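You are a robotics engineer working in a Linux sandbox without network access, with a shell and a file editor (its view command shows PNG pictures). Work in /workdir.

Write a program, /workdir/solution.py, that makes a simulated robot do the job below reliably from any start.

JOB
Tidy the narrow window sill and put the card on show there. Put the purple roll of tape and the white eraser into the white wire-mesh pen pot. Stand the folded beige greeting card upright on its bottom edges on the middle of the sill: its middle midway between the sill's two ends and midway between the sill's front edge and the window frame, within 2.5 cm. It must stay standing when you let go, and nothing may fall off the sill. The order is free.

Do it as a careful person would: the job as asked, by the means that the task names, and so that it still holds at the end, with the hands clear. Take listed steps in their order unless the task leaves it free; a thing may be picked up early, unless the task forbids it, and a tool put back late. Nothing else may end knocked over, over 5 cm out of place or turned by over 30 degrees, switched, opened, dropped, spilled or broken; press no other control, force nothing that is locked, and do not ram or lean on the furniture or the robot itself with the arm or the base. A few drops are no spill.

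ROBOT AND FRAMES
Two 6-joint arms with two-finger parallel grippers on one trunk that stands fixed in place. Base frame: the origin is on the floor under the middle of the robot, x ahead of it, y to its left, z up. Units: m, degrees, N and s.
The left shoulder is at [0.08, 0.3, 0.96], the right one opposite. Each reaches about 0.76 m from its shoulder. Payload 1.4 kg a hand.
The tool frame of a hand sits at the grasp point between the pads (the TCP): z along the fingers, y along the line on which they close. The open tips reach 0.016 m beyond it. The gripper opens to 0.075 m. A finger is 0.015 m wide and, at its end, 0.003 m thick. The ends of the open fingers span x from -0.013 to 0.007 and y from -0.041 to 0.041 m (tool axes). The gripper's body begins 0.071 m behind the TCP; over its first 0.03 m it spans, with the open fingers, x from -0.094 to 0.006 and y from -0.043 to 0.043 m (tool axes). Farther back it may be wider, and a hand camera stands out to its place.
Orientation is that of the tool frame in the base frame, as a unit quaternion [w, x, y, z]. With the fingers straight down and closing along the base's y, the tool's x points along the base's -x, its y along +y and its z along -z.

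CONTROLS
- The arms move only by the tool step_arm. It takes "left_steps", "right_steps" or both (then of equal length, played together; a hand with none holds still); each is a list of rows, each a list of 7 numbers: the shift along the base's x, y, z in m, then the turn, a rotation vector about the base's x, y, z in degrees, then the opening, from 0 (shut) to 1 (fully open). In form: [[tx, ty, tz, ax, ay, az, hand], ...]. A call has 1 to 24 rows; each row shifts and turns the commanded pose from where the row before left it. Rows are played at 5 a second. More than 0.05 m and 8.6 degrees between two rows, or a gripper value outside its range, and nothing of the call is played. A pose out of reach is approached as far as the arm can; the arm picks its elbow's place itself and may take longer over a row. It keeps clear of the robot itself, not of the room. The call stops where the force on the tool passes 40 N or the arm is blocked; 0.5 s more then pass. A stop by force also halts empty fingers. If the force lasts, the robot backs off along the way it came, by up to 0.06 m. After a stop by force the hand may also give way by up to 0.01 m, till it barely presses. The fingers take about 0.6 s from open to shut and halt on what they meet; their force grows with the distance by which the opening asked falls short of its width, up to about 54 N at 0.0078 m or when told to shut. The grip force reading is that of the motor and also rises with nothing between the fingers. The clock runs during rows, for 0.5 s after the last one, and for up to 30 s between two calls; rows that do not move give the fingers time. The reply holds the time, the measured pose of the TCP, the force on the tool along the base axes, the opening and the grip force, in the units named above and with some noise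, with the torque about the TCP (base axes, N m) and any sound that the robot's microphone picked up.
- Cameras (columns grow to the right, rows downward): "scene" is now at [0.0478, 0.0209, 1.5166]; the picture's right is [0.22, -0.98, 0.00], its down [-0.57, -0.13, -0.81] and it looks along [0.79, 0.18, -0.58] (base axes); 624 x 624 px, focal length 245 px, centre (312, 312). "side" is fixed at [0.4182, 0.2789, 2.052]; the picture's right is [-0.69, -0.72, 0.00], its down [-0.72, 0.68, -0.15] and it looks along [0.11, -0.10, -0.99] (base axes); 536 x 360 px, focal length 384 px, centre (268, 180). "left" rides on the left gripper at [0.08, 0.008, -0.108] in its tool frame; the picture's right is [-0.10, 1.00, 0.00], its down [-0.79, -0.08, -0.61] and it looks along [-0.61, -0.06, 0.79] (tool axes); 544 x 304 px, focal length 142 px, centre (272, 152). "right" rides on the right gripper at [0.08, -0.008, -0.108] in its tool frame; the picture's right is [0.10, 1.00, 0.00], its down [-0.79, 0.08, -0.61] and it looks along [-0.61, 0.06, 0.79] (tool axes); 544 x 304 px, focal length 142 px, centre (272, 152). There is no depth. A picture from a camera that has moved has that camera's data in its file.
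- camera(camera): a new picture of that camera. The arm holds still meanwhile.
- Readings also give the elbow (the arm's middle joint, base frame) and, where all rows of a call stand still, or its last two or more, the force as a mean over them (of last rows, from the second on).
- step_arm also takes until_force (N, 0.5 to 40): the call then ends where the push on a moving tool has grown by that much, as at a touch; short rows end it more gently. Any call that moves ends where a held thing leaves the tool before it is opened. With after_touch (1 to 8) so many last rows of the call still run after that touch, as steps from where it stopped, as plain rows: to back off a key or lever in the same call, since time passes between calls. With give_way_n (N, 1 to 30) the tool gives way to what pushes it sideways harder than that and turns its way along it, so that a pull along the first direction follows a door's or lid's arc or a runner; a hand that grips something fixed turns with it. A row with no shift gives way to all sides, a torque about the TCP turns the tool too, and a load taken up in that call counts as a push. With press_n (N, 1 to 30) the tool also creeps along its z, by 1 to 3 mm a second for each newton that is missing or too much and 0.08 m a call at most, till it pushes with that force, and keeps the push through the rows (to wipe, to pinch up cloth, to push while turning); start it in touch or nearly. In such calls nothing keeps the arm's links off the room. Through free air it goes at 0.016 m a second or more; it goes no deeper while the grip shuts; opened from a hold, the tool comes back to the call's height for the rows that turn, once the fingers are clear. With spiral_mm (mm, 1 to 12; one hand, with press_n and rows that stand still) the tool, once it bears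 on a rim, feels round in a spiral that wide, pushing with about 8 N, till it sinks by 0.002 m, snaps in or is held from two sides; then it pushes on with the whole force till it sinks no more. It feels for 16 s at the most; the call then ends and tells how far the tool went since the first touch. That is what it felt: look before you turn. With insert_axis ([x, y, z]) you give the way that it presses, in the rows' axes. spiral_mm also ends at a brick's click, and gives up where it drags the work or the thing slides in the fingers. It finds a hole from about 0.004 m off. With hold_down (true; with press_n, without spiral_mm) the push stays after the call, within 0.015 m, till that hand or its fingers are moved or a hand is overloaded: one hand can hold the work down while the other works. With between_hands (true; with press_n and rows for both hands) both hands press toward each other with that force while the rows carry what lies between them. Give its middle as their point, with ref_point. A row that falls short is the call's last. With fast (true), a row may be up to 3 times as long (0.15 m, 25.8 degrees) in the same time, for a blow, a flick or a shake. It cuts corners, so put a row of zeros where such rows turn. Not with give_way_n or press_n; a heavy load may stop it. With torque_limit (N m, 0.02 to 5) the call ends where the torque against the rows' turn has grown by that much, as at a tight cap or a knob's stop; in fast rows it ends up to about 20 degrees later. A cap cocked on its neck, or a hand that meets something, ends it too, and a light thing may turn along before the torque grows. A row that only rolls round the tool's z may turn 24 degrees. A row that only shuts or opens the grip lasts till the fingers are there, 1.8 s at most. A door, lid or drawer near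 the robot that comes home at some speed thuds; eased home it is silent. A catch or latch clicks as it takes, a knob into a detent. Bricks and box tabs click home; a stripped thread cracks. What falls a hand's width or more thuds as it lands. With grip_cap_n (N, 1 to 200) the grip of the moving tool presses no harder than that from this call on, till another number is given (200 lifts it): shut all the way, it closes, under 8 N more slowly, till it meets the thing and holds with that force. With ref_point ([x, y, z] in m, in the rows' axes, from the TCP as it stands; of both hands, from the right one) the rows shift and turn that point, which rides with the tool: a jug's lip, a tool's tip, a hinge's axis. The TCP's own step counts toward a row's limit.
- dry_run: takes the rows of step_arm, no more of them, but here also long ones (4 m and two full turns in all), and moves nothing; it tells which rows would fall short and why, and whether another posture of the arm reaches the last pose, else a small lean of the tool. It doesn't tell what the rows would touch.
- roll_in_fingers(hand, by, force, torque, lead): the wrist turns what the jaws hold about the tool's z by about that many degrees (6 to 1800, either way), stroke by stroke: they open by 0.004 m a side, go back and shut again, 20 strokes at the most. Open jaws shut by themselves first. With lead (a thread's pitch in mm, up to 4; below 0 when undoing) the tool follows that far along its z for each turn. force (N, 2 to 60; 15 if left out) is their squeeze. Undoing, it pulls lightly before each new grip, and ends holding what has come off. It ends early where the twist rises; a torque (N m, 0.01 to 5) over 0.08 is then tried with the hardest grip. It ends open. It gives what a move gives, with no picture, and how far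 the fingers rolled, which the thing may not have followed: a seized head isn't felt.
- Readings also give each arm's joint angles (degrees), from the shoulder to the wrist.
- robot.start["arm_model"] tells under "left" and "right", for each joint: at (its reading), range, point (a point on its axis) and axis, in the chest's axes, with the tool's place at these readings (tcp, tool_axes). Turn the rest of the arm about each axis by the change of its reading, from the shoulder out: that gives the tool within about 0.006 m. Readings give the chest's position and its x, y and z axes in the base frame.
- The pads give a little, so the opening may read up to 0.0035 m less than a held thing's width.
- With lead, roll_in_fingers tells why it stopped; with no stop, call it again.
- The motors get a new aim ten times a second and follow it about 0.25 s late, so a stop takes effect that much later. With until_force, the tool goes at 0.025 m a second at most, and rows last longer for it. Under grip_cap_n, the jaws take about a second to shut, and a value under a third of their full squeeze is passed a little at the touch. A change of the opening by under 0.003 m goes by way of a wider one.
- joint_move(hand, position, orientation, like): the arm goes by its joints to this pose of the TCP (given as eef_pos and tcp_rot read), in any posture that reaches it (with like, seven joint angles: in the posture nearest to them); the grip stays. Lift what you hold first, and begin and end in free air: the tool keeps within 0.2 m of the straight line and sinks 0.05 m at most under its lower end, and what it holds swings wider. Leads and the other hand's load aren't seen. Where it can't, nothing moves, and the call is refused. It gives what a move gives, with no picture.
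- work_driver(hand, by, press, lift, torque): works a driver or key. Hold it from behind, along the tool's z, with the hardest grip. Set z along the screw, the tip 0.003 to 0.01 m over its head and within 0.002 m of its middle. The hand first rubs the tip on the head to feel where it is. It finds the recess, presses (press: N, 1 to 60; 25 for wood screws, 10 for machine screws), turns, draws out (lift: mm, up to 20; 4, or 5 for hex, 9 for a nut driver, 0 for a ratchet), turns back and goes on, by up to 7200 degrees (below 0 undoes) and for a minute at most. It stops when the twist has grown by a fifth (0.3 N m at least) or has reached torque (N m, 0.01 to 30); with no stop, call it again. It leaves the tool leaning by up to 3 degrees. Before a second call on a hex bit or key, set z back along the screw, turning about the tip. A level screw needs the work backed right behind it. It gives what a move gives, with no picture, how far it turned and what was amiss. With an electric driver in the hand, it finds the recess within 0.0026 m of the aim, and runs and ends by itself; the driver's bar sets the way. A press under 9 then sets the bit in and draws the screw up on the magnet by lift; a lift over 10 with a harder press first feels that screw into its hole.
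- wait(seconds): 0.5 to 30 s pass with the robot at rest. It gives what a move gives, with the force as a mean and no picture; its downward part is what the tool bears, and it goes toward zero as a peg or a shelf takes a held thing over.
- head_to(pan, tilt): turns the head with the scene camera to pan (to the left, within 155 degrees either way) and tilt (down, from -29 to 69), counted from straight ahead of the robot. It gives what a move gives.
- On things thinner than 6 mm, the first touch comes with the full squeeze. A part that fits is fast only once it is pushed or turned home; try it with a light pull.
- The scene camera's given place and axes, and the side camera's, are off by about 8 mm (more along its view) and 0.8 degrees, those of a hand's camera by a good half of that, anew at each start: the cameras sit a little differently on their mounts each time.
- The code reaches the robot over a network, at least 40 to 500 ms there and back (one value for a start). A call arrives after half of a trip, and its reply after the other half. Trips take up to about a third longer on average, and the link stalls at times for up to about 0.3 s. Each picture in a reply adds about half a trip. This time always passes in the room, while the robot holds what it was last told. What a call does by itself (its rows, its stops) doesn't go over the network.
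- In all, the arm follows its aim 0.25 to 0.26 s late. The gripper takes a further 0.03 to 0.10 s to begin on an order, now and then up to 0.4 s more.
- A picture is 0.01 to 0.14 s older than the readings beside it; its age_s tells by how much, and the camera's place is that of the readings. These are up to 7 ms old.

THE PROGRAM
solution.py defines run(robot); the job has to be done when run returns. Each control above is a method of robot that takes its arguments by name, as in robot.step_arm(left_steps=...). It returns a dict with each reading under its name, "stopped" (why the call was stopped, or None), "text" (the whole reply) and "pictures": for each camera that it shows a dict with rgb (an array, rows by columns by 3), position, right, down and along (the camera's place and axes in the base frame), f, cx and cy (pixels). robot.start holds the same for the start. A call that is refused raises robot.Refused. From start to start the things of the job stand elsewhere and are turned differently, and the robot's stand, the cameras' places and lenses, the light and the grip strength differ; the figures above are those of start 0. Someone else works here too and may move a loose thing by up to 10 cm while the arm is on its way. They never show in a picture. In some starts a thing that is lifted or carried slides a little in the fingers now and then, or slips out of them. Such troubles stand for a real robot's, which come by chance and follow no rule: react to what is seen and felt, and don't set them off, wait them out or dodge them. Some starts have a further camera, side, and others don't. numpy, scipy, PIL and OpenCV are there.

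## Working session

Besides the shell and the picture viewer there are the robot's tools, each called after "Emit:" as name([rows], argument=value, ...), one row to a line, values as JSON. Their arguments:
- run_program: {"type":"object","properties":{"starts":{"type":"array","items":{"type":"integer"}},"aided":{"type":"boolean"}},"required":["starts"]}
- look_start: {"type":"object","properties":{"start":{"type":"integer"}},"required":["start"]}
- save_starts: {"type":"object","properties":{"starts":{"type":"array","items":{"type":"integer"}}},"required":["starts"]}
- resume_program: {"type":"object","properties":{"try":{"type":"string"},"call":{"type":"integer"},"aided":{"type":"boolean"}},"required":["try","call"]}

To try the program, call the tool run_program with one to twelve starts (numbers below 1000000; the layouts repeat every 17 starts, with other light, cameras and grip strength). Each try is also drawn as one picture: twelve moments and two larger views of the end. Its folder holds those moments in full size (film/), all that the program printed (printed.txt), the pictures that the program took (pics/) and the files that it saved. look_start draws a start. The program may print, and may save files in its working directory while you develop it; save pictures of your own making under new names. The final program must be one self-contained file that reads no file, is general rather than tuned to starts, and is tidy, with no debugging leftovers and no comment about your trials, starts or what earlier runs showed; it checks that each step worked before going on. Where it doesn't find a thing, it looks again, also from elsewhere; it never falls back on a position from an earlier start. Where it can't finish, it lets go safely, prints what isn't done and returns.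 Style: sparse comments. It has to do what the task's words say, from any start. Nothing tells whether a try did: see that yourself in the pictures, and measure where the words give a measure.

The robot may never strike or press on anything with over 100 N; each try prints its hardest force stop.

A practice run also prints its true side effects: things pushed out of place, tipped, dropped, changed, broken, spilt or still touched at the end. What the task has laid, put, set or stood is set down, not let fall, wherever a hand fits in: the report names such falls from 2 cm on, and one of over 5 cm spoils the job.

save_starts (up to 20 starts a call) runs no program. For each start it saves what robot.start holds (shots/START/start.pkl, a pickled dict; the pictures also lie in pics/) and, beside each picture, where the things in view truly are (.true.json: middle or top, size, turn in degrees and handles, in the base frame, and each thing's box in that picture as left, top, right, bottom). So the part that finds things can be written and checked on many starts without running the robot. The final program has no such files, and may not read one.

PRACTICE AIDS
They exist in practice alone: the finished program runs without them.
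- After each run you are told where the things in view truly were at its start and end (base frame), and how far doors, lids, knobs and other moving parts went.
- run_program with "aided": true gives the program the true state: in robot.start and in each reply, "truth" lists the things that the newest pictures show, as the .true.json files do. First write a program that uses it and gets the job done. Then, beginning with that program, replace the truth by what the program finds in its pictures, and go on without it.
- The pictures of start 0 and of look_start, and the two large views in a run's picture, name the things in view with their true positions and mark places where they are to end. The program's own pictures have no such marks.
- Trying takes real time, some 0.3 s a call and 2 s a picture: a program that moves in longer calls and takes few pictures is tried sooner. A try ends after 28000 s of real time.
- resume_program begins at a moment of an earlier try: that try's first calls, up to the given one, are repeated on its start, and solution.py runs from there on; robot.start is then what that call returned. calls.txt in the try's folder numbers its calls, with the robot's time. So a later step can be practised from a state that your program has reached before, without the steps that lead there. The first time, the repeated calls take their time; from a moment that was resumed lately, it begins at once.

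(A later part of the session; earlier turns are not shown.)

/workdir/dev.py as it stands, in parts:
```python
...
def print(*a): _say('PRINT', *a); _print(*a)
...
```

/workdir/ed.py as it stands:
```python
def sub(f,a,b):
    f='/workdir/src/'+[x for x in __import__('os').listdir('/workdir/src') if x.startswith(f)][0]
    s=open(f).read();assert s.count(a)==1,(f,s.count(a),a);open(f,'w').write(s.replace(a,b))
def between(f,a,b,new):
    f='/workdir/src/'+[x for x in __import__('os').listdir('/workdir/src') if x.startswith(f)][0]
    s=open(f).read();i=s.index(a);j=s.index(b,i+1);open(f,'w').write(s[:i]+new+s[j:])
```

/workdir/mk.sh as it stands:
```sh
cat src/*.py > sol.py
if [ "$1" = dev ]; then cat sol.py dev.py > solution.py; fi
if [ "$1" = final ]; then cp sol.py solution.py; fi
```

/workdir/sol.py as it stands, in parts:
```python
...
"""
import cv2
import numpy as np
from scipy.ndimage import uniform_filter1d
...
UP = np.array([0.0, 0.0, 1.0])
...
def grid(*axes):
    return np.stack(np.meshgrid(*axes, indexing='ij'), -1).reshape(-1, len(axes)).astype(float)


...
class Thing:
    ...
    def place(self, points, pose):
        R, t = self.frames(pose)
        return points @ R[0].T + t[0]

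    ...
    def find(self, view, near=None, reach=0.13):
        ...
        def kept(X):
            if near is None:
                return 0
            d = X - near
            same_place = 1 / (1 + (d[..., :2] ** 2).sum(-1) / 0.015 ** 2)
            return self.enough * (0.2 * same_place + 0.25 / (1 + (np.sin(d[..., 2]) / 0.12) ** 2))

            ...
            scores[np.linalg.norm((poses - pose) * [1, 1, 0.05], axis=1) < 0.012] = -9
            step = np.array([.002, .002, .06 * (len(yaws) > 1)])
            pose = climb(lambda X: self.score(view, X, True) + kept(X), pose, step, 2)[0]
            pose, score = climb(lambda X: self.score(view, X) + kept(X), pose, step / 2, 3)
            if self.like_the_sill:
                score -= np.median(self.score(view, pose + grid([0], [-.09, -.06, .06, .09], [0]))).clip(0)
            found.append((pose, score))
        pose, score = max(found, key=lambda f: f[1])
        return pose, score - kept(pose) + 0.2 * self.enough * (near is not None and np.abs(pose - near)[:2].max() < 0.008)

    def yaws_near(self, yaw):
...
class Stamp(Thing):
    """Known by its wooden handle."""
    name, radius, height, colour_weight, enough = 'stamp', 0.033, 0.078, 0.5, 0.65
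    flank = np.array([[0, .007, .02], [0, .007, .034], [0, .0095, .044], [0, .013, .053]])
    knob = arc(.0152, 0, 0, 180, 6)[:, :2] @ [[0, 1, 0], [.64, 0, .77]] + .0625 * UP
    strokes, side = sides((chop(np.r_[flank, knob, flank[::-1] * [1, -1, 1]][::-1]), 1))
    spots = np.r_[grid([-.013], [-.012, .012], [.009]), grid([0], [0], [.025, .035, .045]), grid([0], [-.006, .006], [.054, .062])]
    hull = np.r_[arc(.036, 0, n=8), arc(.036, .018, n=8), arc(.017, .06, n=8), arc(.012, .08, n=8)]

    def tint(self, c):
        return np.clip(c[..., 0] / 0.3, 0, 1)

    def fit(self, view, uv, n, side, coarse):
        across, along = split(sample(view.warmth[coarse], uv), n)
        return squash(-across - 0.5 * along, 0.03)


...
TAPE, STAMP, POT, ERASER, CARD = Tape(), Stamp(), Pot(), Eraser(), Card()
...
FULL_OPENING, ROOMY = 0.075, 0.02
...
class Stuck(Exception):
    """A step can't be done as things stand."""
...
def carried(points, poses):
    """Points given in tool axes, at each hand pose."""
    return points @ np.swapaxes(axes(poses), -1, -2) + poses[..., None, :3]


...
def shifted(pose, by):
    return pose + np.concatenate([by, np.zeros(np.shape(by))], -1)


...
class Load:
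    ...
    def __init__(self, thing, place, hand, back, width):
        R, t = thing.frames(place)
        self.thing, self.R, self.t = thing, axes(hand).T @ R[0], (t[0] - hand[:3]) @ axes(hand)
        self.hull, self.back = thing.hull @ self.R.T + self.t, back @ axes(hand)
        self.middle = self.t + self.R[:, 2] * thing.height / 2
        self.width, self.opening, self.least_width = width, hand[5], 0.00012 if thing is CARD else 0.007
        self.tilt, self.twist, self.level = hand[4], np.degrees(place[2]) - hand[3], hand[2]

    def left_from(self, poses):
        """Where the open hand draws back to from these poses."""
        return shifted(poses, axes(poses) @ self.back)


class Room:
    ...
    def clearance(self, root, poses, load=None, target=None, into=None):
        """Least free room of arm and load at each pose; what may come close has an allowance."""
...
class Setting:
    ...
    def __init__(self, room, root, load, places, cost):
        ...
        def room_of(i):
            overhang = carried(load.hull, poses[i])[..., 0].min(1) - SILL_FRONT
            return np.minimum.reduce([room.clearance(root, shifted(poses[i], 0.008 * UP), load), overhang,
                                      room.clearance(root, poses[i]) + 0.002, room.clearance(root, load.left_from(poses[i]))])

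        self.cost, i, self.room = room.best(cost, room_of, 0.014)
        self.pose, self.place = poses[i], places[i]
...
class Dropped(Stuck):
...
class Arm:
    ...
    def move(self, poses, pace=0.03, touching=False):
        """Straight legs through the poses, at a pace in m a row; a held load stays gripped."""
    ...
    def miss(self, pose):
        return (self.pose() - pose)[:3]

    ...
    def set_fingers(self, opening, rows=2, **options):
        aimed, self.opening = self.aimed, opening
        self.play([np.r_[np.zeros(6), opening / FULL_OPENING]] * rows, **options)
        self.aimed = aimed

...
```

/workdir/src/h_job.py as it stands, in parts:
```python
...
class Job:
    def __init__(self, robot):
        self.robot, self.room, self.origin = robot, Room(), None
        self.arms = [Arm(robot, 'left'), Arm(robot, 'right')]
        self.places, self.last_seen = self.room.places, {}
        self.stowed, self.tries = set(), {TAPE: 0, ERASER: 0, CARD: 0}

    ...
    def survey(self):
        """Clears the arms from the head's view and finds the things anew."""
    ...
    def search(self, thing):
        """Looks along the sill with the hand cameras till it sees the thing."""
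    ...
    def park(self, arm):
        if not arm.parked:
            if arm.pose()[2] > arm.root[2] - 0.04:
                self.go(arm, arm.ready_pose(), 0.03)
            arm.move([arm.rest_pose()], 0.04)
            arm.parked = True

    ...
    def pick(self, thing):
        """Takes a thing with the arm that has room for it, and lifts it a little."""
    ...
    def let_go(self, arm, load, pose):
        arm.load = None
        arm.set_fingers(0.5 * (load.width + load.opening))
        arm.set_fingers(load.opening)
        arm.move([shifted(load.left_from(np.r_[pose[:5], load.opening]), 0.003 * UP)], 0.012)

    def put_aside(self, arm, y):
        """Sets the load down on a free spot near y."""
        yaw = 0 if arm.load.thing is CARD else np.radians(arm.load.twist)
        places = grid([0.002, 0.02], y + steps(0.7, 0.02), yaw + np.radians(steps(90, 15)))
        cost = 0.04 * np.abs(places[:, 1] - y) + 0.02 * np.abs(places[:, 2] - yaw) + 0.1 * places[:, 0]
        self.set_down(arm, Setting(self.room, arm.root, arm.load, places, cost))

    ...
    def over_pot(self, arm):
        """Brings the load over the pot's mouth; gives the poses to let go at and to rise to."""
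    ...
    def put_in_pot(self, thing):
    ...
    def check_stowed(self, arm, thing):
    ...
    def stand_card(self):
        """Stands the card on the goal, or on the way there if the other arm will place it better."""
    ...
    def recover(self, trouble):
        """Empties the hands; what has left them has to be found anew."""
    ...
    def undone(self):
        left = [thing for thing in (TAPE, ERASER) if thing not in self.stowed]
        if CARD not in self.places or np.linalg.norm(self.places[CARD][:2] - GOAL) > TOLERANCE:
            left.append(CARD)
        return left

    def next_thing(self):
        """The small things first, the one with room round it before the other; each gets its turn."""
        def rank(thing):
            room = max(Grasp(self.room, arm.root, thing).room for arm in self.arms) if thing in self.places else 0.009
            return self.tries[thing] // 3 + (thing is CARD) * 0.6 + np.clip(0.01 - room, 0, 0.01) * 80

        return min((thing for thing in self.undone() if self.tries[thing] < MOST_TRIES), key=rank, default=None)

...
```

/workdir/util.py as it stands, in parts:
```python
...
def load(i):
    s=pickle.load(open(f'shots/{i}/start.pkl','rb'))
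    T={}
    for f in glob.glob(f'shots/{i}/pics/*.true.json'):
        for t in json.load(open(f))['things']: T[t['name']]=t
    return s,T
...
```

```bash
cd /workdir && cat src/g_ctl.py
```

```text
# ---------------------------------------------------------------- arms

FIRST_DOUBT = np.diag(np.r_[np.radians([0.6, 1.1, 0.8, 2.2, 1.8, 3.0]), 0.006, 0.006, 0.009] ** 2)
NEW_DOUBT = np.diag(np.r_[np.radians([0.12, 0.1, 0.1, 0.15, 0.2, 0.2]), 0.001, 0.001, 0.001] ** 2)
JOINT_PLAY = np.radians([0.18, 0.62, 0.3, 0.22, 0.26, 0.15])


class Dropped(Stuck):
    def __init__(self, load):
        super().__init__(f'the {load.thing.name} has left the fingers')
        self.load = load


def reading(reply, hand):
    w, x, y, z = reply[hand + '_tcp_rot']
    return np.array(reply[hand + '_eef_pos'], float), Rotation.from_quat([x, y, z, w]).as_matrix()


def hide_hand(view, p, R, opening):
    finger = np.array([[.007, 0, .018], [-.005, 0, .016], [.007, .004, .016], [.007, .027, -.062],
                       [.007, 0, -.07], [-.06, 0, -.04], [-.06, .02, -.07]]) + [0, opening / 2, 0]
    for part in (finger, finger * [1, -1, 1], grid([-.1, .009], [-.046, .046], [-.062, -.1]),
                 grid([-.07, -.012], [-.032, .032], [-.1, -.2])):
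        view.hide(part @ R.T + p)


class Arm:
    """Moves one hand in the sill's frame. Its pictures keep a Kalman filter of the readings' errors:
    an offset for each joint and a shift of the whole arm."""

    def __init__(self, robot, hand):
        self.robot, self.hand, self.side = robot, hand, 1 if hand == 'left' else -1
        self.base = np.array(robot.start['chest position']) + [0.06, 0.3 * self.side, 0]
        self.origin = np.zeros(3)
        self.error, self.lag = np.zeros(9), np.zeros(6)
        self.doubt = FIRST_DOUBT
        self.load, self.opening, self.parked, self.oriented = None, FULL_OPENING, False, False
        self.note(robot.start)
        view = View(robot.start['pictures'][hand])
        p, R = self.read
        view.p, view.R = (view.p - p) @ R, R.T @ view.R
        shift, match = view.mount()
        self.eye_as_given, self.eye, self.eye_axes = view.p, view.p + shift * (match > 0.45), view.R

    @property
    def root(self):
        return self.base - self.origin + self.error[6:]

    def note(self, reply):
        self.read = self.aimed = reading(reply, self.hand)
        self.width, self.grip = reply[self.hand + '_grip_width'], reply[self.hand + '_grasp_force']

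    def jacobian(self, p, R, offset=np.zeros(3)):
        places, joints, _ = posture(self.base, p, R)
        return np.block([[np.cross(joints, p + R @ offset - places).T, np.eye(3)], [joints.T, np.zeros((3, 3))]])

    def true(self, p, R):
        e = self.jacobian(p, R) @ self.error
        return p - self.origin + e[:3], turn(e[3:]) @ R

    def as_read(self, pose):
        p, R = pose[:3] + self.origin, axes(pose)
        for _ in range(3):
            e = self.jacobian(p, R) @ self.error
            p, R = pose[:3] + self.origin - e[:3], turn(-e[3:]) @ axes(pose)
        return p, R

    def pose(self):
        p, R = self.true(*self.read)
        heading = np.degrees(np.arctan2(-R[0, 1], R[1, 1]))
        return np.r_[p, heading, np.degrees(np.arctan2(R[:, 2] @ ahead(heading), -R[2, 2])), self.opening]

    def play(self, rows, **options):
        for i in range(0, len(rows), 24):
            try:
                reply = self.robot.step_arm(**{self.hand + '_steps': np.round(rows[i:i + 24], 5).tolist()}, **options)
            except self.robot.Refused as refusal:
                raise Stuck(f'the {self.hand} arm refused a move: {refusal}') from None
            self.note(reply)
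            if self.load is not None and self.width < self.load.least_width:
                load, self.load = self.load, None
                raise Dropped(load)
            if reply['stopped']:
                raise Stuck(f"the {self.hand} arm was stopped: {reply['stopped']}")

    def past_friction(self, step, p, R):
        """Lengthens a step by the play of the joints that it turns back; also gives the joints' turns."""
        J = self.jacobian(p, R)[:, :6]
        JW = J.T * [1, 1, 1, .04, .04, .04]
        turns = np.linalg.solve(JW @ J + 1e-5 * np.eye(6), JW @ step)
        before, self.lag = self.lag, np.clip(self.lag + 3 * turns, -JOINT_PLAY, JOINT_PLAY)
        return step + J @ (self.lag - before), turns

    def move(self, poses, pace=0.03, touching=False):
        """Straight legs through the poses, at a pace in m a row; a held load stays gripped."""
        (p, R), last, rows = self.aimed, self.pose(), []
        for pose in poses:
            if rows and stride(last, pose) < 1e-6:
                continue
            if self.load is None:
                self.opening = pose[5]
            n = int(np.ceil(max(np.linalg.norm(pose[:3] - last[:3]) / pace,
                                np.linalg.norm(pose[3:5] - last[3:5]) / min(6.5, 300 * pace), 1)))
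            fingers = 0.0 if self.load is not None else self.opening / FULL_OPENING
            for k in np.r_[1:n, n - np.array([0.5, 0.2, 0] if n > 1 and pace > 0.015 else [0])]:
                q, S = self.as_read(last + (pose - last) * k / n)
                step, turns = self.past_friction(np.r_[q - p, turn_of(S @ R.T)], q, S)
                step[3:] = np.degrees(step[3:])
                swing = min(np.abs(turns[:3]).max() / max(3.2 * pace, 0.04), 4)
                parts = int(max(np.linalg.norm(step[:3]) / 0.045, np.linalg.norm(step[3:]) / 8, swing)) + 1
                rows += [np.r_[step / parts, fingers]] * parts
                p, R = q, S
            rows.append(np.r_[np.zeros(6), fingers])
            last = pose
        self.parked = False
        self.play(rows[:-1])
        if touching:
            self.aimed = p, R

    def miss(self, pose):
        return (self.pose() - pose)[:3]

    def settle(self, pose, within=0.002):
        """Makes up for what the soft joints leave undone, but does not press on against something."""
        pushed = np.zeros(3)
        for _ in range(4):
            miss = self.miss(pose)
            if np.linalg.norm(miss) < within and np.abs(self.pose() - pose)[3:5].max() < 600 * within:
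                return
            pushed -= miss
            if np.linalg.norm(pushed) > within + 0.022:
                self.aimed = self.read[0] + pushed, self.read[1]
                raise Stuck(f'the {self.hand} hand does not get to its place')
            self.move([pose])

    def set_fingers(self, opening, rows=2, **options):
        aimed, self.opening = self.aimed, opening
        self.play([np.r_[np.zeros(6), opening / FULL_OPENING]] * rows, **options)
        self.aimed = aimed

    def set_camera(self, view):
        p, R = self.true(*self.read)
        view.p, view.R = p + R @ self.eye, R @ self.eye_axes

    def sight(self, view, J, doubt):
        """Locates a picture within this doubt: how far the camera is off, the noise in that, its support."""
        self.set_camera(view)
        p, R, spread = view.p, view.R, 3 * np.sqrt(np.diag(J @ doubt @ J.T))
        noise, support = view.locate(np.clip(spread[:3], 0.005, 0.03), np.clip(np.degrees(spread[3:].max()), 1.5, 10))
        return np.r_[view.p - p, turn_of(view.R @ R.T)], noise + np.diag([0.0007] * 3 + [0.0017] * 3) ** 2, support

    def look(self):
        """A picture from the hand, located against the window."""
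        view = View(self.robot.camera(camera=self.hand)['pictures'][self.hand])
        R = view.R @ self.eye_axes.T
        self.read = self.aimed = view.p - R @ self.eye_as_given, R
        self.set_camera(view)
        p, R = self.true(*self.read)
        hide_hand(view, p, R, self.width)
        if self.load is not None:
            view.hide(self.load.hull @ R.T + p)
        J, self.doubt = self.jacobian(*self.read, self.eye), self.doubt + NEW_DOUBT

        def surprise():
            return miss @ np.linalg.solve(J @ self.doubt @ J.T + noise, miss)

        miss, noise, support = self.sight(view, J, self.doubt)
        if surprise() > 30 or support < 1:
            wide = self.sight(view, J, self.doubt + FIRST_DOUBT)
            if wide[2] > max(3, 0.95 * support):
                (miss, noise, support), self.doubt = wide, self.doubt + FIRST_DOUBT
        if support > 0.8:
            S = J @ self.doubt @ J.T + noise * max(1, surprise() / 20)
            gain = self.doubt @ J.T @ np.linalg.inv(S)
            self.error, self.doubt = self.error + gain @ miss, self.doubt - gain @ J @ self.doubt
            self.oriented = True
        self.set_camera(view)
        view.prepare()
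        return view

    def rest_pose(self):
        return np.r_[self.root + [0.19, 0.12 * self.side, -0.12], 20 * self.side, 0, FULL_OPENING]

    def ready_pose(self):
        return np.r_[self.root + [0.26, 0.02 * self.side, 0.12], 0, 30, FULL_OPENING]
```

```bash
cd /workdir && cat src/h_job.py; cat dev.py
```

```text
# ---------------------------------------------------------------- the job

GOAL, TOLERANCE = np.array([0.002, 0.0]), 0.012
THINGS = CARD, STAMP, POT, TAPE, ERASER
GRIP_FORCE, LIFT, MOST_TRIES = 25, 0.012, 7


class Job:
    def __init__(self, robot):
        self.robot, self.room, self.origin = robot, Room(), None
        self.arms = [Arm(robot, 'left'), Arm(robot, 'right')]
        self.places, self.last_seen = self.room.places, {}
        self.stowed, self.tries = set(), {TAPE: 0, ERASER: 0, CARD: 0}

    # ---- looking

    def head_view(self, pan):
        self.robot.head_to(pan=pan, tilt=40)
        view = View(self.robot.camera(camera='scene')['pictures']['scene'])
        given = view.p
        if self.origin is None:
            view.p = given - [0.55, 0.05, 0.95]
            view.locate([0.15, 0.25, 0.08], 3)
        else:
            view.p = given - self.origin
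        if view.locate([0.025] * 3, 3)[1] < 3:
            return None
        if self.origin is None:
            self.origin = given - view.p
            for arm in self.arms:
                arm.origin = self.origin
        view.prepare()
        return view

    def read_view(self, view, things, anywhere=False):
        """Updates the places of these things from a picture; returns those that it shows."""
        seen = set()
        for thing in THINGS:
            if thing in things:
                near = None if anywhere else self.places.get(thing)
                place, score = thing.find(view, near)
                if score > thing.enough * (1.4 if thing in self.stowed or (thing is ERASER and view.p[2] > 0.4) else 1):
                    self.places[thing] = self.last_seen[thing] = place
                    self.stowed.discard(thing)
                    seen.add(thing)
            if thing in self.places:
                view.hide(thing.place(thing.hull, self.places[thing]))
        return seen

    def survey(self):
        """Clears the arms from the head's view and finds the things anew."""
        for arm in self.arms:
            self.park(arm)
        seen = set()
        for pan in (0, 18, -18):
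            view = self.head_view(pan)
            if view is not None:
                seen |= self.read_view(view, set(THINGS) - seen, anywhere=True)
                if {CARD, POT} <= seen:
                    return
        if self.origin is None:
            raise Stuck('the window sill is not in sight')
        for thing in {CARD, POT} - seen:
            self.places.pop(thing, None)

    def overview(self, arm, y):
        poses = grid([-0.13, -0.16], [y], [0.15, 0.19], [0], [30, 40], [FULL_OPENING])
        _, i, _ = self.room.best(1e-4 * np.arange(len(poses)), lambda i: self.room.clearance(arm.root, poses[i]), ROOMY)
        self.go(arm, poses[i], 0.01)
        return self.read_view(arm.look(), set(THINGS) - self.stowed)

    def search(self, thing):
        """Looks along the sill with the hand cameras till it sees the thing."""
        start = self.last_seen.get(thing, [0, 0.15])[1]
        for y in sorted(start + steps(1.2, 0.13), key=lambda y: abs(y - start - 0.01)):
            if abs(y) < 0.57 and thing in self.overview(self.arms[int(y < -0.08)], y):
                return
        self.tries[thing] = self.tries.get(thing, 0) + 2
        raise Stuck(f'the {thing.name} is not in sight')

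    def look_near(self, arm, thing):
        """Refreshes what stands round the hand; gives how far the thing has moved, or None if unseen."""
        before, y = self.places[thing], arm.pose()[1]
        near = {t for t in THINGS if abs(self.places.get(t, [0, y])[1] - y) < 0.2} - self.stowed
        if thing in self.read_view(arm.look(), near - {arm.load and arm.load.thing} | {thing}):
            return np.linalg.norm((self.places[thing] - before)[:2])
        return None

    # ---- moving

    def go(self, arm, pose, within=0.004):
        for other in self.arms:
            if other is not arm:
                self.park(other)
        if arm.parked:
            arm.move([arm.ready_pose()], 0.04)
        arm.move(self.room.route(arm.root, arm.pose(), pose, arm.load), 0.03 if arm.load is None else 0.018)
        arm.settle(pose, within)

    def park(self, arm):
        if not arm.parked:
            if arm.pose()[2] > arm.root[2] - 0.04:
                self.go(arm, arm.ready_pose(), 0.03)
            arm.move([arm.rest_pose()], 0.04)
            arm.parked = True

    def grasp(self, arm, thing):
        grasp = Grasp(self.room, arm.root, thing)
        if grasp.room < 0.002:
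            raise Stuck(f'no room to take the {thing.name}')
        return grasp

    def approach(self, arm, thing):
        """Brings the hand before the thing, till two looks agree on its place."""
        still = 0.025 if thing is CARD else 0.008
        for _ in range(5):
            self.go(arm, plan_view(self.room, arm.root, self.grasp(arm, thing)))
            moved = self.look_near(arm, thing)
            if moved is None:
                del self.places[thing]
                raise Stuck(f'the {thing.name} is not where it was')
            if moved < 0.012:
                grasp = self.grasp(arm, thing)
                self.go(arm, grasp.before, 0.003)
                if carried(arm.eye[None], grasp.before)[0, 2] < 0.045:
                    return
                if (self.look_near(arm, thing) or 0) < still:
                    if thing is CARD:
                        # Seen edge on, a panel does not show how far off it is.
                        way = ahead(grasp.pose[3])
                        self.places[CARD] -= way * ((self.places[CARD] - grasp.place) @ way)
                    return
        raise Stuck(f'the {thing.name} does not keep still')

    def pick(self, thing):
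        """Takes a thing with the arm that has room for it, and lifts it a little."""
        arm = max(self.arms, key=lambda arm: min(Grasp(self.room, arm.root, thing).room, 0.007))
        if not arm.oriented:
            self.overview(arm, arm.root[1] - 0.08 * arm.side)
        self.approach(arm, thing)
        grasp = self.grasp(arm, thing)
        if stride(arm.pose(), grasp.before) > 0.008:
            self.go(arm, grasp.before, 0.003)
        try:
            self.close_on(arm, grasp)
        except Stuck:
            arm.set_fingers(grasp.pose[5])
            arm.move([shifted(grasp.pose, UP * (0 if thing is CARD else 0.02)), grasp.before], 0.012)
            raise
        del self.places[thing]
        arm.load, arm.opening = grasp.load, arm.width
        arm.move([shifted(grasp.pose, LIFT * UP)], 0.005)
        return arm

    def close_on(self, arm, grasp):
        over = shifted(grasp.pose, UP * (0 if grasp.thing is CARD else 0.008))
        arm.move([over], 0.01)
        arm.settle(over, 0.003)
        if grasp.thing is not CARD:
            arm.move([grasp.pose], 0.004, touching=True)
            if arm.miss(grasp.pose)[2] > 0.008:
                raise Stuck(f'a finger came down on the {grasp.thing.name}')
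        arm.set_fingers(0, 5, grip_cap_n=GRIP_FORCE)
        if grasp.thing is CARD:
            arm.set_fingers(0, 3)
        if abs(arm.width - grasp.load.width) > 0.006 or arm.width < grasp.load.least_width:
            raise Stuck(f'the fingers missed the {grasp.thing.name}')

    def set_down(self, arm, setting):
        """Stands the load on the sill and draws the hand back."""
        load, pose = arm.load, setting.pose
        if setting.room < 0.002:
            raise Stuck(f'no room to set the {load.thing.name} down')
        self.go(arm, shifted(pose, LIFT * UP), 0.003)
        arm.look()
        arm.settle(shifted(pose, LIFT * UP))
        arm.move([shifted(pose, -0.002 * UP)], 0.004, touching=True)
        self.places[load.thing] = self.last_seen[load.thing] = setting.place
        self.let_go(arm, load, pose)

    def let_go(self, arm, load, pose):
        arm.load = None
        arm.set_fingers(0.5 * (load.width + load.opening))
        arm.set_fingers(load.opening)
        arm.move([shifted(load.left_from(np.r_[pose[:5], load.opening]), 0.003 * UP)], 0.012)

    def put_aside(self, arm, y):
        """Sets the load down on a free spot near y."""
        yaw = 0 if arm.load.thing is CARD else np.radians(arm.load.twist)
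        places = grid([0.002, 0.02], y + steps(0.7, 0.02), yaw + np.radians(steps(90, 15)))
        cost = 0.04 * np.abs(places[:, 1] - y) + 0.02 * np.abs(places[:, 2] - yaw) + 0.1 * places[:, 0]
        self.set_down(arm, Setting(self.room, arm.root, arm.load, places, cost))

    # ---- steps

    def over_pot(self, arm):
        """Brings the load over the pot's mouth; gives the poses to let go at and to rise to."""
        moved = np.inf
        for k in range(7):
            inside, over, gap = plan_release(self.room, arm.root, arm.load)
            if gap < 0.004:
                return None
            if k > 1 and moved is not None and moved < 0.005 and np.linalg.norm(arm.miss(over)) < 0.009:
                arm.settle(over, 0.003)
                return inside, over
            beside = plan_beside(self.room, arm.root, arm.load, arm.pose(), over) if k == 0 else None
            if beside is not None:
                self.go(arm, beside, 0.02)
            self.go(arm, over if moved is not None else shifted(over, np.array([-0.02, 0.03 * (-1) ** k, 0.01])))
            moved = self.look_near(arm, POT)
        raise Stuck('the pot is not where it was')

    def put_in_pot(self, thing):
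        arm = self.pick(thing)
        poses = self.over_pot(arm)
        if poses is None:
            self.put_aside(arm, self.places[POT][1])
            raise Stuck(f'the pot is out of reach of the {arm.hand} hand')
        inside, over = poses
        try:
            arm.move([inside], 0.005, touching=True)
            if np.linalg.norm(arm.miss(inside)[:2]) > 0.009:
                raise Stuck(f'the {thing.name} does not go into the pot')
            arm.load = None
            arm.set_fingers(inside[5], 4)
        finally:
            arm.move([shifted(over, 0.005 * UP)], 0.012)
        self.check_stowed(arm, thing)

    def check_stowed(self, arm, thing):
        view = arm.look()
        self.read_view(view, {POT})
        place, score = thing.find(view, self.places[POT], 0.2)
        if score > 1.3 * thing.enough:
            self.places[thing] = self.last_seen[thing] = place
            raise Stuck(f'the {thing.name} lies beside the pot')
        self.stowed.add(thing)

    def stand_card(self):
        """Stands the card on the goal, or on the way there if the other arm will place it better."""
        arm = self.pick(CARD)
        places = grid(*GOAL[:, None], np.radians(steps(45, 5)))
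        settings = {a: Setting(self.room, a.root, arm.load, places, 0.03 * places[:, 2] ** 2) for a in self.arms}
        if settings[arm].room > 0.002 and settings[arm].cost < min(s.cost for s in settings.values()) + 0.005:
            self.set_down(arm, settings[arm])
        else:
            self.put_aside(arm, GOAL[1])

    def recover(self, trouble):
        """Empties the hands; what has left them has to be found anew."""
        for arm in self.arms:
            if arm.load is not None:
                self.put_aside(arm, arm.pose()[1])
            elif isinstance(trouble, Dropped) and not arm.parked:
                self.last_seen[trouble.load.thing] = arm.pose()[:3]
                self.let_go(arm, trouble.load, arm.pose())

    def undone(self):
        left = [thing for thing in (TAPE, ERASER) if thing not in self.stowed]
        if CARD not in self.places or np.linalg.norm(self.places[CARD][:2] - GOAL) > TOLERANCE:
            left.append(CARD)
        return left

    def next_thing(self):
        """The small things first, the one with room round it before the other; each gets its turn."""
        def rank(thing):
            room = max(Grasp(self.room, arm.root, thing).room for arm in self.arms) if thing in self.places else 0.009
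            return self.tries[thing] // 3 + (thing is CARD) * 0.6 + np.clip(0.01 - room, 0, 0.01) * 80

        return min((thing for thing in self.undone() if self.tries[thing] < MOST_TRIES), key=rank, default=None)

    def work(self):
        self.survey()
        while thing := self.next_thing():
            self.tries[thing] += 1
            try:
                for needed in (thing,) if thing is CARD else (POT, thing):
                    if needed not in self.places:
                        self.search(needed)
                if thing is CARD:
                    self.stand_card()
                else:
                    self.put_in_pot(thing)
            except Stuck as trouble:
                print(trouble)
                self.recover(trouble)
                self.survey()
            else:
                if self.tries[CARD]:
                    self.survey()


def run(robot):
    job = Job(robot)
    try:
        job.work()
    except Stuck as trouble:
        print(trouble)
    print('not done:', [thing.name for thing in job.undone()])


# ======== development wrapper
import pickle, traceback, time
_NAMES = {'tape roll': 'washi tape roll', 'stamp': 'rubber stamp', 'pen pot': 'pen pot', 'eraser': 'eraser', 'card': 'greeting card'}
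_D = dict(T={}, n=0, log=[], clock=0, job=None)
_D['txt'] = []
def _say(*a): _D['txt'].append('[%d %.0f] ' % (_D['n'], _D['clock']) + ' '.join(map(str, a)))
_print = print
def print(*a): _say('PRINT', *a); _print(*a)
def _f(v, k=1000, n=0): return '(' + ' '.join(f'{x:.{n}f}' for x in np.atleast_1d(v) * k) + ')'
def _p(p): return _f(p[:3]) + _f(p[3:5], 1) + _f(p[5])
class _Robot:
    def __init__(s, r):
        s._r, s.start, s.Refused = r, r.start, r.Refused
        s._take(r.start); _D['log'].append(('start', {}, dict(r.start)))
    def _take(s, r):
        _D['clock'] = r.get('clock') or _D['clock']
        job = _D['job']; top = np.array(_D['T'].get('window sill', {}).get('top', [0, 0, 0]))
        held = [_NAMES[a.load.thing.name] for a in job.arms if a.load] if job else []
        for t in r.get('truth', []):
            o = _D.setdefault('O', {}).setdefault(t['name'], t)
            if t['name'] in _NAMES.values() and t['name'] not in held:
                d = np.linalg.norm(np.subtract(t['centre'], o['centre']))
                if d > 0.003:
                    _say('TRUE', t['name'], _f(o['centre'] - top), '->', _f(t['centre'] - top), 'yaw', t.get('yaw'), {k: v for k, v in t.items() if k not in ('name', 'centre', 'yaw', 'size', 'box', 'boxes')}); _D['O'][t['name']] = t
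        _D['T'].update({t['name']: t for t in r.get('truth', [])}); _D['now'] = {t['name'] for t in r.get('truth', [])}
    def __getattr__(s, name):
        def call(**kw):
            r = getattr(s._r, name)(**kw); _D['n'] += 1; s._take(r); _D['log'].append((name, kw, dict(r)))
            if r.get('stopped'): _say('STOPPED', r['stopped'])
            for l in r['text'].split('\n'):
                if 'heard' in l: _say(l)
            return r
        return call
def _true(th):
    t = _D['T'].get(_NAMES[th.name])
    if t is None or 'window sill' not in _D['T']: return None
    c = np.array(t['centre']) - _D['T']['window sill']['top']
    return np.r_[c[:2], np.radians(t['yaw'] - 90) if th is CARD else np.radians(t['yaw']) if th is ERASER else 0]
def _wrap(cls, name, after):
    f = getattr(cls, name)
    def g(s, *a, **k):
        r = f(s, *a, **k); after(s, r, *a, **k); return r
    setattr(cls, name, g)
def _found(th, r, view, near=None, *a):
    x, sc = r; g = _true(th); e = ''
    if x is not None and g is not None:
        d = x - g; m = np.pi if isinstance(th, Eraser) else 2 * np.pi; e = 'err' + _f(d[:2]) + _f((d[2] + m / 2) % m - m / 2, 57.3)
    _say('  find', th.name, 'None' if x is None else _f(x[:2]) + _f(x[2], 57.3), '%.2f' % sc, '' if sc > th.enough else 'LOW', e)
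    view.found = getattr(view, 'found', []) + [(th.name, x, sc)]
    _D.setdefault('views', {})[_D['n']] = dict(p=view.p, R=view.R, found=view.found, free=np.packbits(view.free > .5))
def _held(s):
    if not s.load: return ''
    n = _NAMES[s.load.thing.name]; out = 'w %.1f' % (s.width * 1000)
    if n in _D.get('now', ()):
        p, R = s.true(*s.read); out += ' inhand' + _f(np.array(_D['T'][n]['centre']) - _D['T']['window sill']['top'] - p - R @ s.load.middle)
    return out
_wrap(Thing, 'find', _found)
_wrap(Job, '__init__', lambda s, r, *a: _D.update(job=s))
_loc = View.locate
def _locate(s, span, ts):
    p, R = s.p, s.R; C, q = _loc(s, span, ts)
    _say('  locate', _f(span), '%.1f' % ts, 'shift', _f(s.p - p), _f(turn_of(s.R @ R.T), 57.3, 1), 'sd', _f(np.sqrt(np.diag(C))[:3], n=1), 'q %.1f' % q); return C, q
View.locate = _locate
_wrap(Arm, 'look', lambda s, r: _say('look', s.hand, _p(s.pose()), 'eye z %.0f' % (r.p[2] * 1000)))
_wrap(Arm, 'move', lambda s, r, poses, *a, **k: _say('move', s.hand[0], ' '.join(_p(p) for i, p in enumerate(poses) if i == len(poses) - 1 or stride(p, poses[i + 1]) > 1e-6), 'miss', _f((s.pose() - poses[-1])[:3], n=1), _f((s.pose() - poses[-1])[3:5], 1, 1), _held(s)))
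_wrap(Arm, 'set_fingers', lambda s, r, o, *a, **k: _say('fingers', '%.0f' % (o * 1000), 'w %.1f' % (s.width * 1000), s.grip, _p(s.pose())))
_wrap(Job, 'grasp', lambda s, r, *a: _say('grasp', r.thing.name, _p(r.pose), 'room %.0f' % (r.room * 1000)))
_run = run
def run(robot):
    t = time.time()
    try:
        _run(_Robot(robot))
    except BaseException:
        print(traceback.format_exc())
    finally:
        open('trace.txt', 'w').write('\n'.join(_D['txt']) + '\n')
        pickle.dump(dict(log=_D['log'], views=_D.get('views', {})), open('log.pkl', 'wb'))
```

```bash
cd /workdir && ls runs | tr '\n' ' ' && cat tr.py sl.py ed.py && cat show.py | head -60
```

```text
002_start1 003_start1 004_start0 004_start10 004_start11 004_start12 004_start14 004_start15 004_start2 004_start3 004_start4 004_start5 004_start6 004_start8 005_start1 006_start0 006_start11 006_start14 006_start15 006_start2 006_start3 006_start4 006_start5 006_start6 006_start7 006_start8 006_start9 007_start10 007_start12 007_start13 007_start16 007_start17 007_start18 007_start19 007_start22 007_start23 007_start3 007_start4 007_start7 008_start20 008_start21 008_start24 008_start25 008_start26 008_start27 008_start28 008_start29 008_start30 008_start31 008_start32 008_start33 014_start1000 014_start1001 014_start1002 014_start1003 014_start1004 014_start1005 014_start1006 014_start1007 014_start1008 014_start1009 014_start1010 014_start31 # tr.py PATTERN : troubles seen in the traces
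import glob,sys,re,numpy as np
for f in sorted(glob.glob(f'runs/{sys.argv[1]}*/trace.txt'),key=lambda f:int(re.findall(r'start(\d+)',f)[0])):
    out=[];last=None;base=None
    for l in open(f):
        n=l.split(']')[0][1:].split()[0]
        m=re.search(r'TRUE (.*?) \((.*?)\) -> \((.*?)\)',l)
        if m:
            a,b=(np.array(x.split(),float) for x in m.groups()[1:])
            placed=last==m[1].split()[-1]
            if not placed: out.append(f'{n}:{m[1].split()[-1]}({m[2]})>({m[3]})')
            else: last=None
        m=re.search(r'grasp (\w+)',l)
        if m: th={'tape':'roll'}.get(m[1],m[1])
        m=re.search(r'inhand\((.*?)\)',l)
        if m:
            v=np.array(m[1].split(),float)
            if last is None: base=v
            if np.abs(v-base).max()>4.5: out.append(f'{n}:slide {th} {(v-base).astype(int)}');base=v
            last=th
        if ('PRINT' in l and 'not done: []' not in l) or 'STOPPED' in l: out.append(f'{n}:'+l.split(' ',3)[3].strip()[:90])
    if out: print(f[5:-10].replace('start',''),' | '.join(out))
# slides: held thing's tilt and place against the read tool pose
from util import *
from sol import *
import re
for f in sorted(glob.glob(f'runs/{sys.argv[1]}*/log.pkl'),key=lambda f:int(re.findall(r'start(\d+)',f)[0])):
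    L=pickle.load(open(f,'rb'))['log'];out=[]
    for h in('left','right'):
        hold=None
        for n,(name,kw,r) in enumerate(L):
            if name!='step_arm' or h+'_steps' not in kw: continue
            p,R=reading(r,h);T={t['name']:t for t in r.get('truth',[])};w=r[h+'_grip_width']
            if kw[h+'_steps'][-1][6]>0:
                if hold and hold['d']: 
                    d=np.array(hold['d']);i=np.linalg.norm(d[:,1:4],axis=1).argmax();j=np.abs(d[:,4]).argmax();k=np.abs(d[:,5]).argmax()
                    if np.linalg.norm(d[i,1:4])>9 or abs(d[j,4])>5 or abs(d[k,5])>1: out.append(f"{hold['n'][:6]} {d[i,:4].round().astype(int)} tilt {d[j,[0,4]].round().astype(int)} w {d[k,[0,5]].round(1)}")
                hold=None;continue
            if hold is None:
                c=[(np.linalg.norm(np.array(t['centre'])-p),k) for k,t in T.items() if 'centre' in t and k not in('pen pot',)]
                if not c: continue
                k=min(c)[1];hold=dict(n=k,t=(np.array(T[k]['centre'])-p)@R,R=R,w=w,d=[])
            elif hold['n'] in T:
                t=T[hold['n']];tilt=np.degrees(np.arccos(np.clip((R@hold['R'].T)[2,2],-1,1)))
                hold['d'].append(np.r_[n,(np.array(t['centre'])-p-R@hold['t'])*1000,t['tilt']-tilt,(w-hold['w'])*1000])
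    if out: print(f[5:-8],' | '.join(out))
def sub(f,a,b):
    f='/workdir/src/'+[x for x in __import__('os').listdir('/workdir/src') if x.startswith(f)][0]
    s=open(f).read();assert s.count(a)==1,(f,s.count(a),a);open(f,'w').write(s.replace(a,b))
def between(f,a,b,new):
    f='/workdir/src/'+[x for x in __import__('os').listdir('/workdir/src') if x.startswith(f)][0]
    s=open(f).read();i=s.index(a);j=s.index(b,i+1);open(f,'w').write(s[:i]+new+s[j:])
# show.py run[:call,call] ... : pictures with what was found drawn in
from util import *
import sol
from sol import *
TH={t.name:t for t in (TAPE,STAMP,POT,ERASER,CARD)}
def pics(run):
    D=pickle.load(open(f'runs/{run}/log.pkl','rb'));out={};T={}
    for n,(name,kw,r) in enumerate(D['log']):
        T={**T,**{t['name']:t for t in r.get('truth',[])}}
        if name=='camera':
            V=View(r['pictures'][kw['camera']]);V.cam=kw['camera'];V.T=T;V.found=[]
            if n in D['views']:
                d=D['views'][n];V.p,V.R,V.found=d['p'],d['R'],d['found']
            out[n]=V
    return out
def draw(V,s=1,crop=None,marks=True):
    p=dict(rgb=V.rgb,position=V.p,right=V.R[:,0],down=V.R[:,1],along=V.R[:,2],f=V.f,cx=V.centre[0]+.5,cy=V.centre[1]+.5)
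    im=overlay(p,[],s)
    for n,x,sc in V.found*marks:
        if x is None or n not in TH: continue
        th=TH[n];R,t=th.frames(x,V.p);w,_=th.shown(((V.p-t)[:,None]@R)[:,0])
        im=overlay(p,list((th.strokes@R[0].T+t[0])[w[0]>0]),s,(0,255,0) if sc>th.enough else (0,0,255),im)
    if V.cam=='scene':
        c=int(V.pixel(np.array([0,0,.05]))[1]*s) if V.found else 300*s;im=im[max(0,c-152*s):c+152*s,40*s:584*s]
    return im
if __name__=='__main__':
    ims=[];lab=[];s=1;marks=True
    for a in sys.argv[1:]:
        if a[0]=='-':
            if a=='-n':marks=False
            else:s=int(a[1:])
            continue
        run,_,calls=a.partition(':');P=pics(run)
        for n in (map(int,calls.split(',')) if calls else P):
            ims.append(draw(P[n],s,marks=marks));lab.append(f'{run[4:]}:{n}')
    mont(ims,min(len(ims),3 if s==1 else 2),'v/a.png',1,lab)
```

```bash
cd /workdir && cat > cw.py <<'E'
import pickle,glob,sys
for d in sorted(glob.glob('runs/'+sys.argv[1]+'*')):
    try: L=pickle.load(open(d+'/log.pkl','rb'))['log']
    except Exception as e: continue
    out=[]
    for name,kw,r in L:
        for h in ('left','right'):
            if name=='step_arm' and h+'_steps' in kw and kw[h+'_steps'][-1][6]==0 and r[h+'_grip_width']<0.004:
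                out.append('%.1f/%.0f'%(r[h+'_grip_width']*1000,r[h+'_grasp_force']))
    print(d[5:],' '.join(out))
E
python3 cw.py 014; python3 cw.py 008
```

```text
014_start1000 0.3/56 0.3/56 0.3/56 0.3/56 0.3/56 0.3/56 0.3/56 0.3/56 0.3/56 0.3/56 0.3/56 0.3/56 0.3/57 0.3/56 0.3/56 0.3/56
014_start1001 0.3/40 0.3/39 0.3/40 0.3/39 0.3/40 0.3/39
014_start1002 0.4/40 0.4/39 0.4/39 0.4/40 0.4/39 0.4/39 0.4/39
014_start1003 0.2/53 0.2/54 0.2/54 0.2/54 0.2/54 0.2/55
014_start1004 0.3/47 0.3/47 0.3/47 0.3/47 0.3/47 0.3/47 0.3/47 0.3/44 0.3/44 0.3/44 0.3/44 0.3/44 0.3/44 0.3/44 0.3/44
014_start1005 0.3/55 0.3/55 0.3/55 0.3/55 0.3/54 0.3/55 0.3/55 0.3/55
014_start1006 0.2/59 0.2/59 0.2/59 0.2/59 0.2/58 0.2/59 0.2/59 0.2/59
014_start1007 0.4/57 0.4/57 0.4/57 0.4/56 0.4/57 0.4/57 0.4/57
014_start1008 0.4/40 0.4/41 0.4/41 0.4/40 0.4/40 0.4/40
014_start1009 0.1/58 0.1/58 0.8/15 0.8/14 0.8/15 0.8/15 0.8/15 0.8/15 0.8/15 0.8/15
014_start1010 0.3/55 0.3/55 0.3/55 0.3/55 0.3/55 0.3/56 0.3/55
014_start31 0.3/41 0.3/41 0.3/40 0.3/41 0.3/41 0.3/41 0.3/41 0.2/56 0.2/56 0.2/56 0.2/56 0.2/56 0.2/56
008_start20 0.3/59 0.3/59 0.3/59 0.3/59 0.3/59 0.3/58 0.3/59
008_start21 0.2/56 0.2/57 0.2/58 0.2/57 0.2/57 0.2/57 0.2/57
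008_start24 0.3/55 0.3/55 0.3/55 0.3/55 0.3/55 0.3/55 0.3/55 0.3/54
008_start25 0.3/50 0.3/51 0.3/50 0.3/50 0.3/50 0.3/50 0.3/49
008_start26 0.3/53 0.3/53 0.3/53 0.3/53 0.3/53 0.3/53 0.3/53
008_start27 0.3/54 0.3/54 0.3/54 0.3/54 0.3/54 0.3/54 0.3/54
008_start28 0.4/40 0.4/40 0.4/40 0.4/40 0.4/40 0.4/40 0.4/40
008_start29 0.4/54 0.4/54 0.4/54 0.4/54 0.4/54 0.4/54
008_start30 0.3/50 0.3/50 0.3/51 0.3/51 0.3/50 0.3/51 0.3/50
008_start31 0.2/56 0.2/56 0.2/56 0.2/56 0.2/56 0.2/56 0.2/55 0.2/55 0.2/56 0.2/56 0.2/56 0.9/15 0.9/15 0.9/15 0.9/14 0.9/15 0.9/15 0.9/15 0.9/14 0.9/15 0.9/11 0.9/10 0.9/11 0.9/11 0.9/11 0.9/11
008_start32 0.3/56 0.3/57 0.3/56 0.3/56 0.3/56 0.3/56
008_start33 0.3/58 0.3/58 0.3/58 0.3/58 0.3/58 0.3/58 0.3/58
```

```bash
cd /workdir && cp -r src src_v2 && cat > e5.py <<'E'
from ed import *
sub('e','0.00012 if thing is CARD else 0.007','0.00005 if thing is CARD else 0.007')
sub('a','''import cv2
''','''from contextlib import suppress

import cv2
''')
between('h','    def put_in_pot(self, thing):','    def check_stowed','''    def put_in_pot(self, thing):
        arm = self.pick(thing)
        try:
            self.lower_into_pot(arm, *self.over_pot(arm))
        except Dropped as drop:
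            if np.linalg.norm((drop.place - self.places[POT])[:2]) > POT.radius:
                raise
            arm.set_fingers(FULL_OPENING)
        self.check_stowed(arm, thing)

    def lower_into_pot(self, arm, inside, over):
        try:
            arm.move([inside], 0.005, touching=True)
            if np.linalg.norm(arm.miss(inside)[:2]) > 0.009:
                raise Stuck(f'the {arm.load.thing.name} does not go into the pot')
            arm.load = None
            arm.set_fingers(inside[5], 4)
        finally:
            arm.move([shifted(over, 0.005 * UP)], 0.012)

''')
sub('h','''            if gap < 0.004:
                return None
''','''            if gap < 0.004:
                self.put_aside(arm, self.places[POT][1])
                raise Stuck(f'the pot is out of reach of the {arm.hand} hand')
''')
sub('g','''    def __init__(self, load):
        super().__init__(f'the {load.thing.name} has left the fingers')
        self.load = load
''','''    def __init__(self, arm):
        super().__init__(f'the {arm.load.thing.name} has left the fingers')
        self.arm, self.load, self.place = arm, arm.load, carried(arm.load.middle[None], arm.pose())[0]
''')
sub('g','''                load, self.load = self.load, None
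                raise Dropped(load)
''','''                drop, self.load = Dropped(self), None
                raise drop
''')
between('h','    def recover(self, trouble):','    def undone','''    def recover(self, trouble):
        """Empties the hands and takes stock; what has left the fingers has to be found anew."""
        for _ in range(3):
            print(trouble)
            try:
                if isinstance(trouble, Dropped):
                    self.last_seen[trouble.load.thing] = trouble.place
                    self.let_go(trouble.arm, trouble.load, trouble.arm.pose())
                for arm in self.arms:
                    if arm.load is not None:
                        self.put_aside(arm, arm.pose()[1])
                return self.survey()
            except Stuck as further:
                trouble = further
        raise trouble

    def withdraw(self):
        """Lowers what is still held, lets go and draws the hands back."""
        for arm in self.arms:
            load, pose = arm.load, arm.pose()
            if load is not None:
                with suppress(Stuck):
                    arm.move([shifted(pose, -carried(load.hull, pose)[:, 2].min() * UP)], 0.004)
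                with suppress(Stuck):
                    self.let_go(arm, load, arm.pose())
            with suppress(Stuck):
                self.park(arm)

''')
i=open('src/h_job.py').read().index('    def work(self):')
s=open('src/h_job.py').read()[:i]+'''    def attempt(self, thing):
        self.tries[thing] += 1
        for needed in (thing,) if thing is CARD else (POT, thing):
            if needed not in self.places:
                self.search(needed)
        if thing is CARD:
            self.stand_card()
        else:
            self.put_in_pot(thing)
        if self.tries[CARD] or not self.next_thing():
            self.survey()

    def work(self):
        self.survey()
        while thing := self.next_thing():
            try:
                self.attempt(thing)
            except Stuck as trouble:
                self.recover(trouble)


def run(robot):
    job = Job(robot)
    try:
        job.work()
    except Stuck as trouble:
        print(trouble)
        job.withdraw()
    for thing in job.undone():
        print(f'Not done: the {thing.name} is not in its place.')
'''
open('src/h_job.py','w').write(s)
E
python3 e5.py && sh mk.sh dev && python3 -c "import sol" && awk 'length>120{print FILENAME": "FNR": "length}' src/*
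```

```text
src/c_things.py: 91: 122
src/c_things.py: 134: 131
src/f_plan.py: 121: 126
```

```bash
cd /workdir && cat > e5.py <<'E'
from ed import *
sub('h','''                raise
            arm.set_fingers(FULL_OPENING)
''','''                raise
''')
sub('c','''        return pose, score - kept(pose) + 0.2 * self.enough * (near is not None and np.abs(pose - near)[:2].max() < 0.008)
''','''        as_before = near is not None and np.abs(pose - near)[:2].max() < 0.008
        return pose, score - kept(pose) + 0.2 * self.enough * as_before
''')
sub('c','''    spots = np.r_[grid([-.013], [-.012, .012], [.009]), grid([0], [0], [.025, .035, .045]), grid([0], [-.006, .006], [.054, .062])]
''','''    spots = np.r_[grid([-.013], [-.012, .012], [.009]), grid([0], [0], [.025, .035, .045]),
                  grid([0], [-.006, .006], [.054, .062])]
''')
sub('f','''            return np.minimum.reduce([room.clearance(root, shifted(poses[i], 0.008 * UP), load), overhang,
                                      room.clearance(root, poses[i]) + 0.002, room.clearance(root, load.left_from(poses[i]))])
''','''            return np.minimum.reduce([room.clearance(root, shifted(poses[i], 0.008 * UP), load), overhang,
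                                      room.clearance(root, poses[i]) + 0.002,
                                      room.clearance(root, load.left_from(poses[i]))])
''')
E
python3 e5.py && sh mk.sh dev && python3 -c "import sol" && awk 'length>120{print FILENAME": "FNR": "length}' src/*
```

```text
(no output)
```

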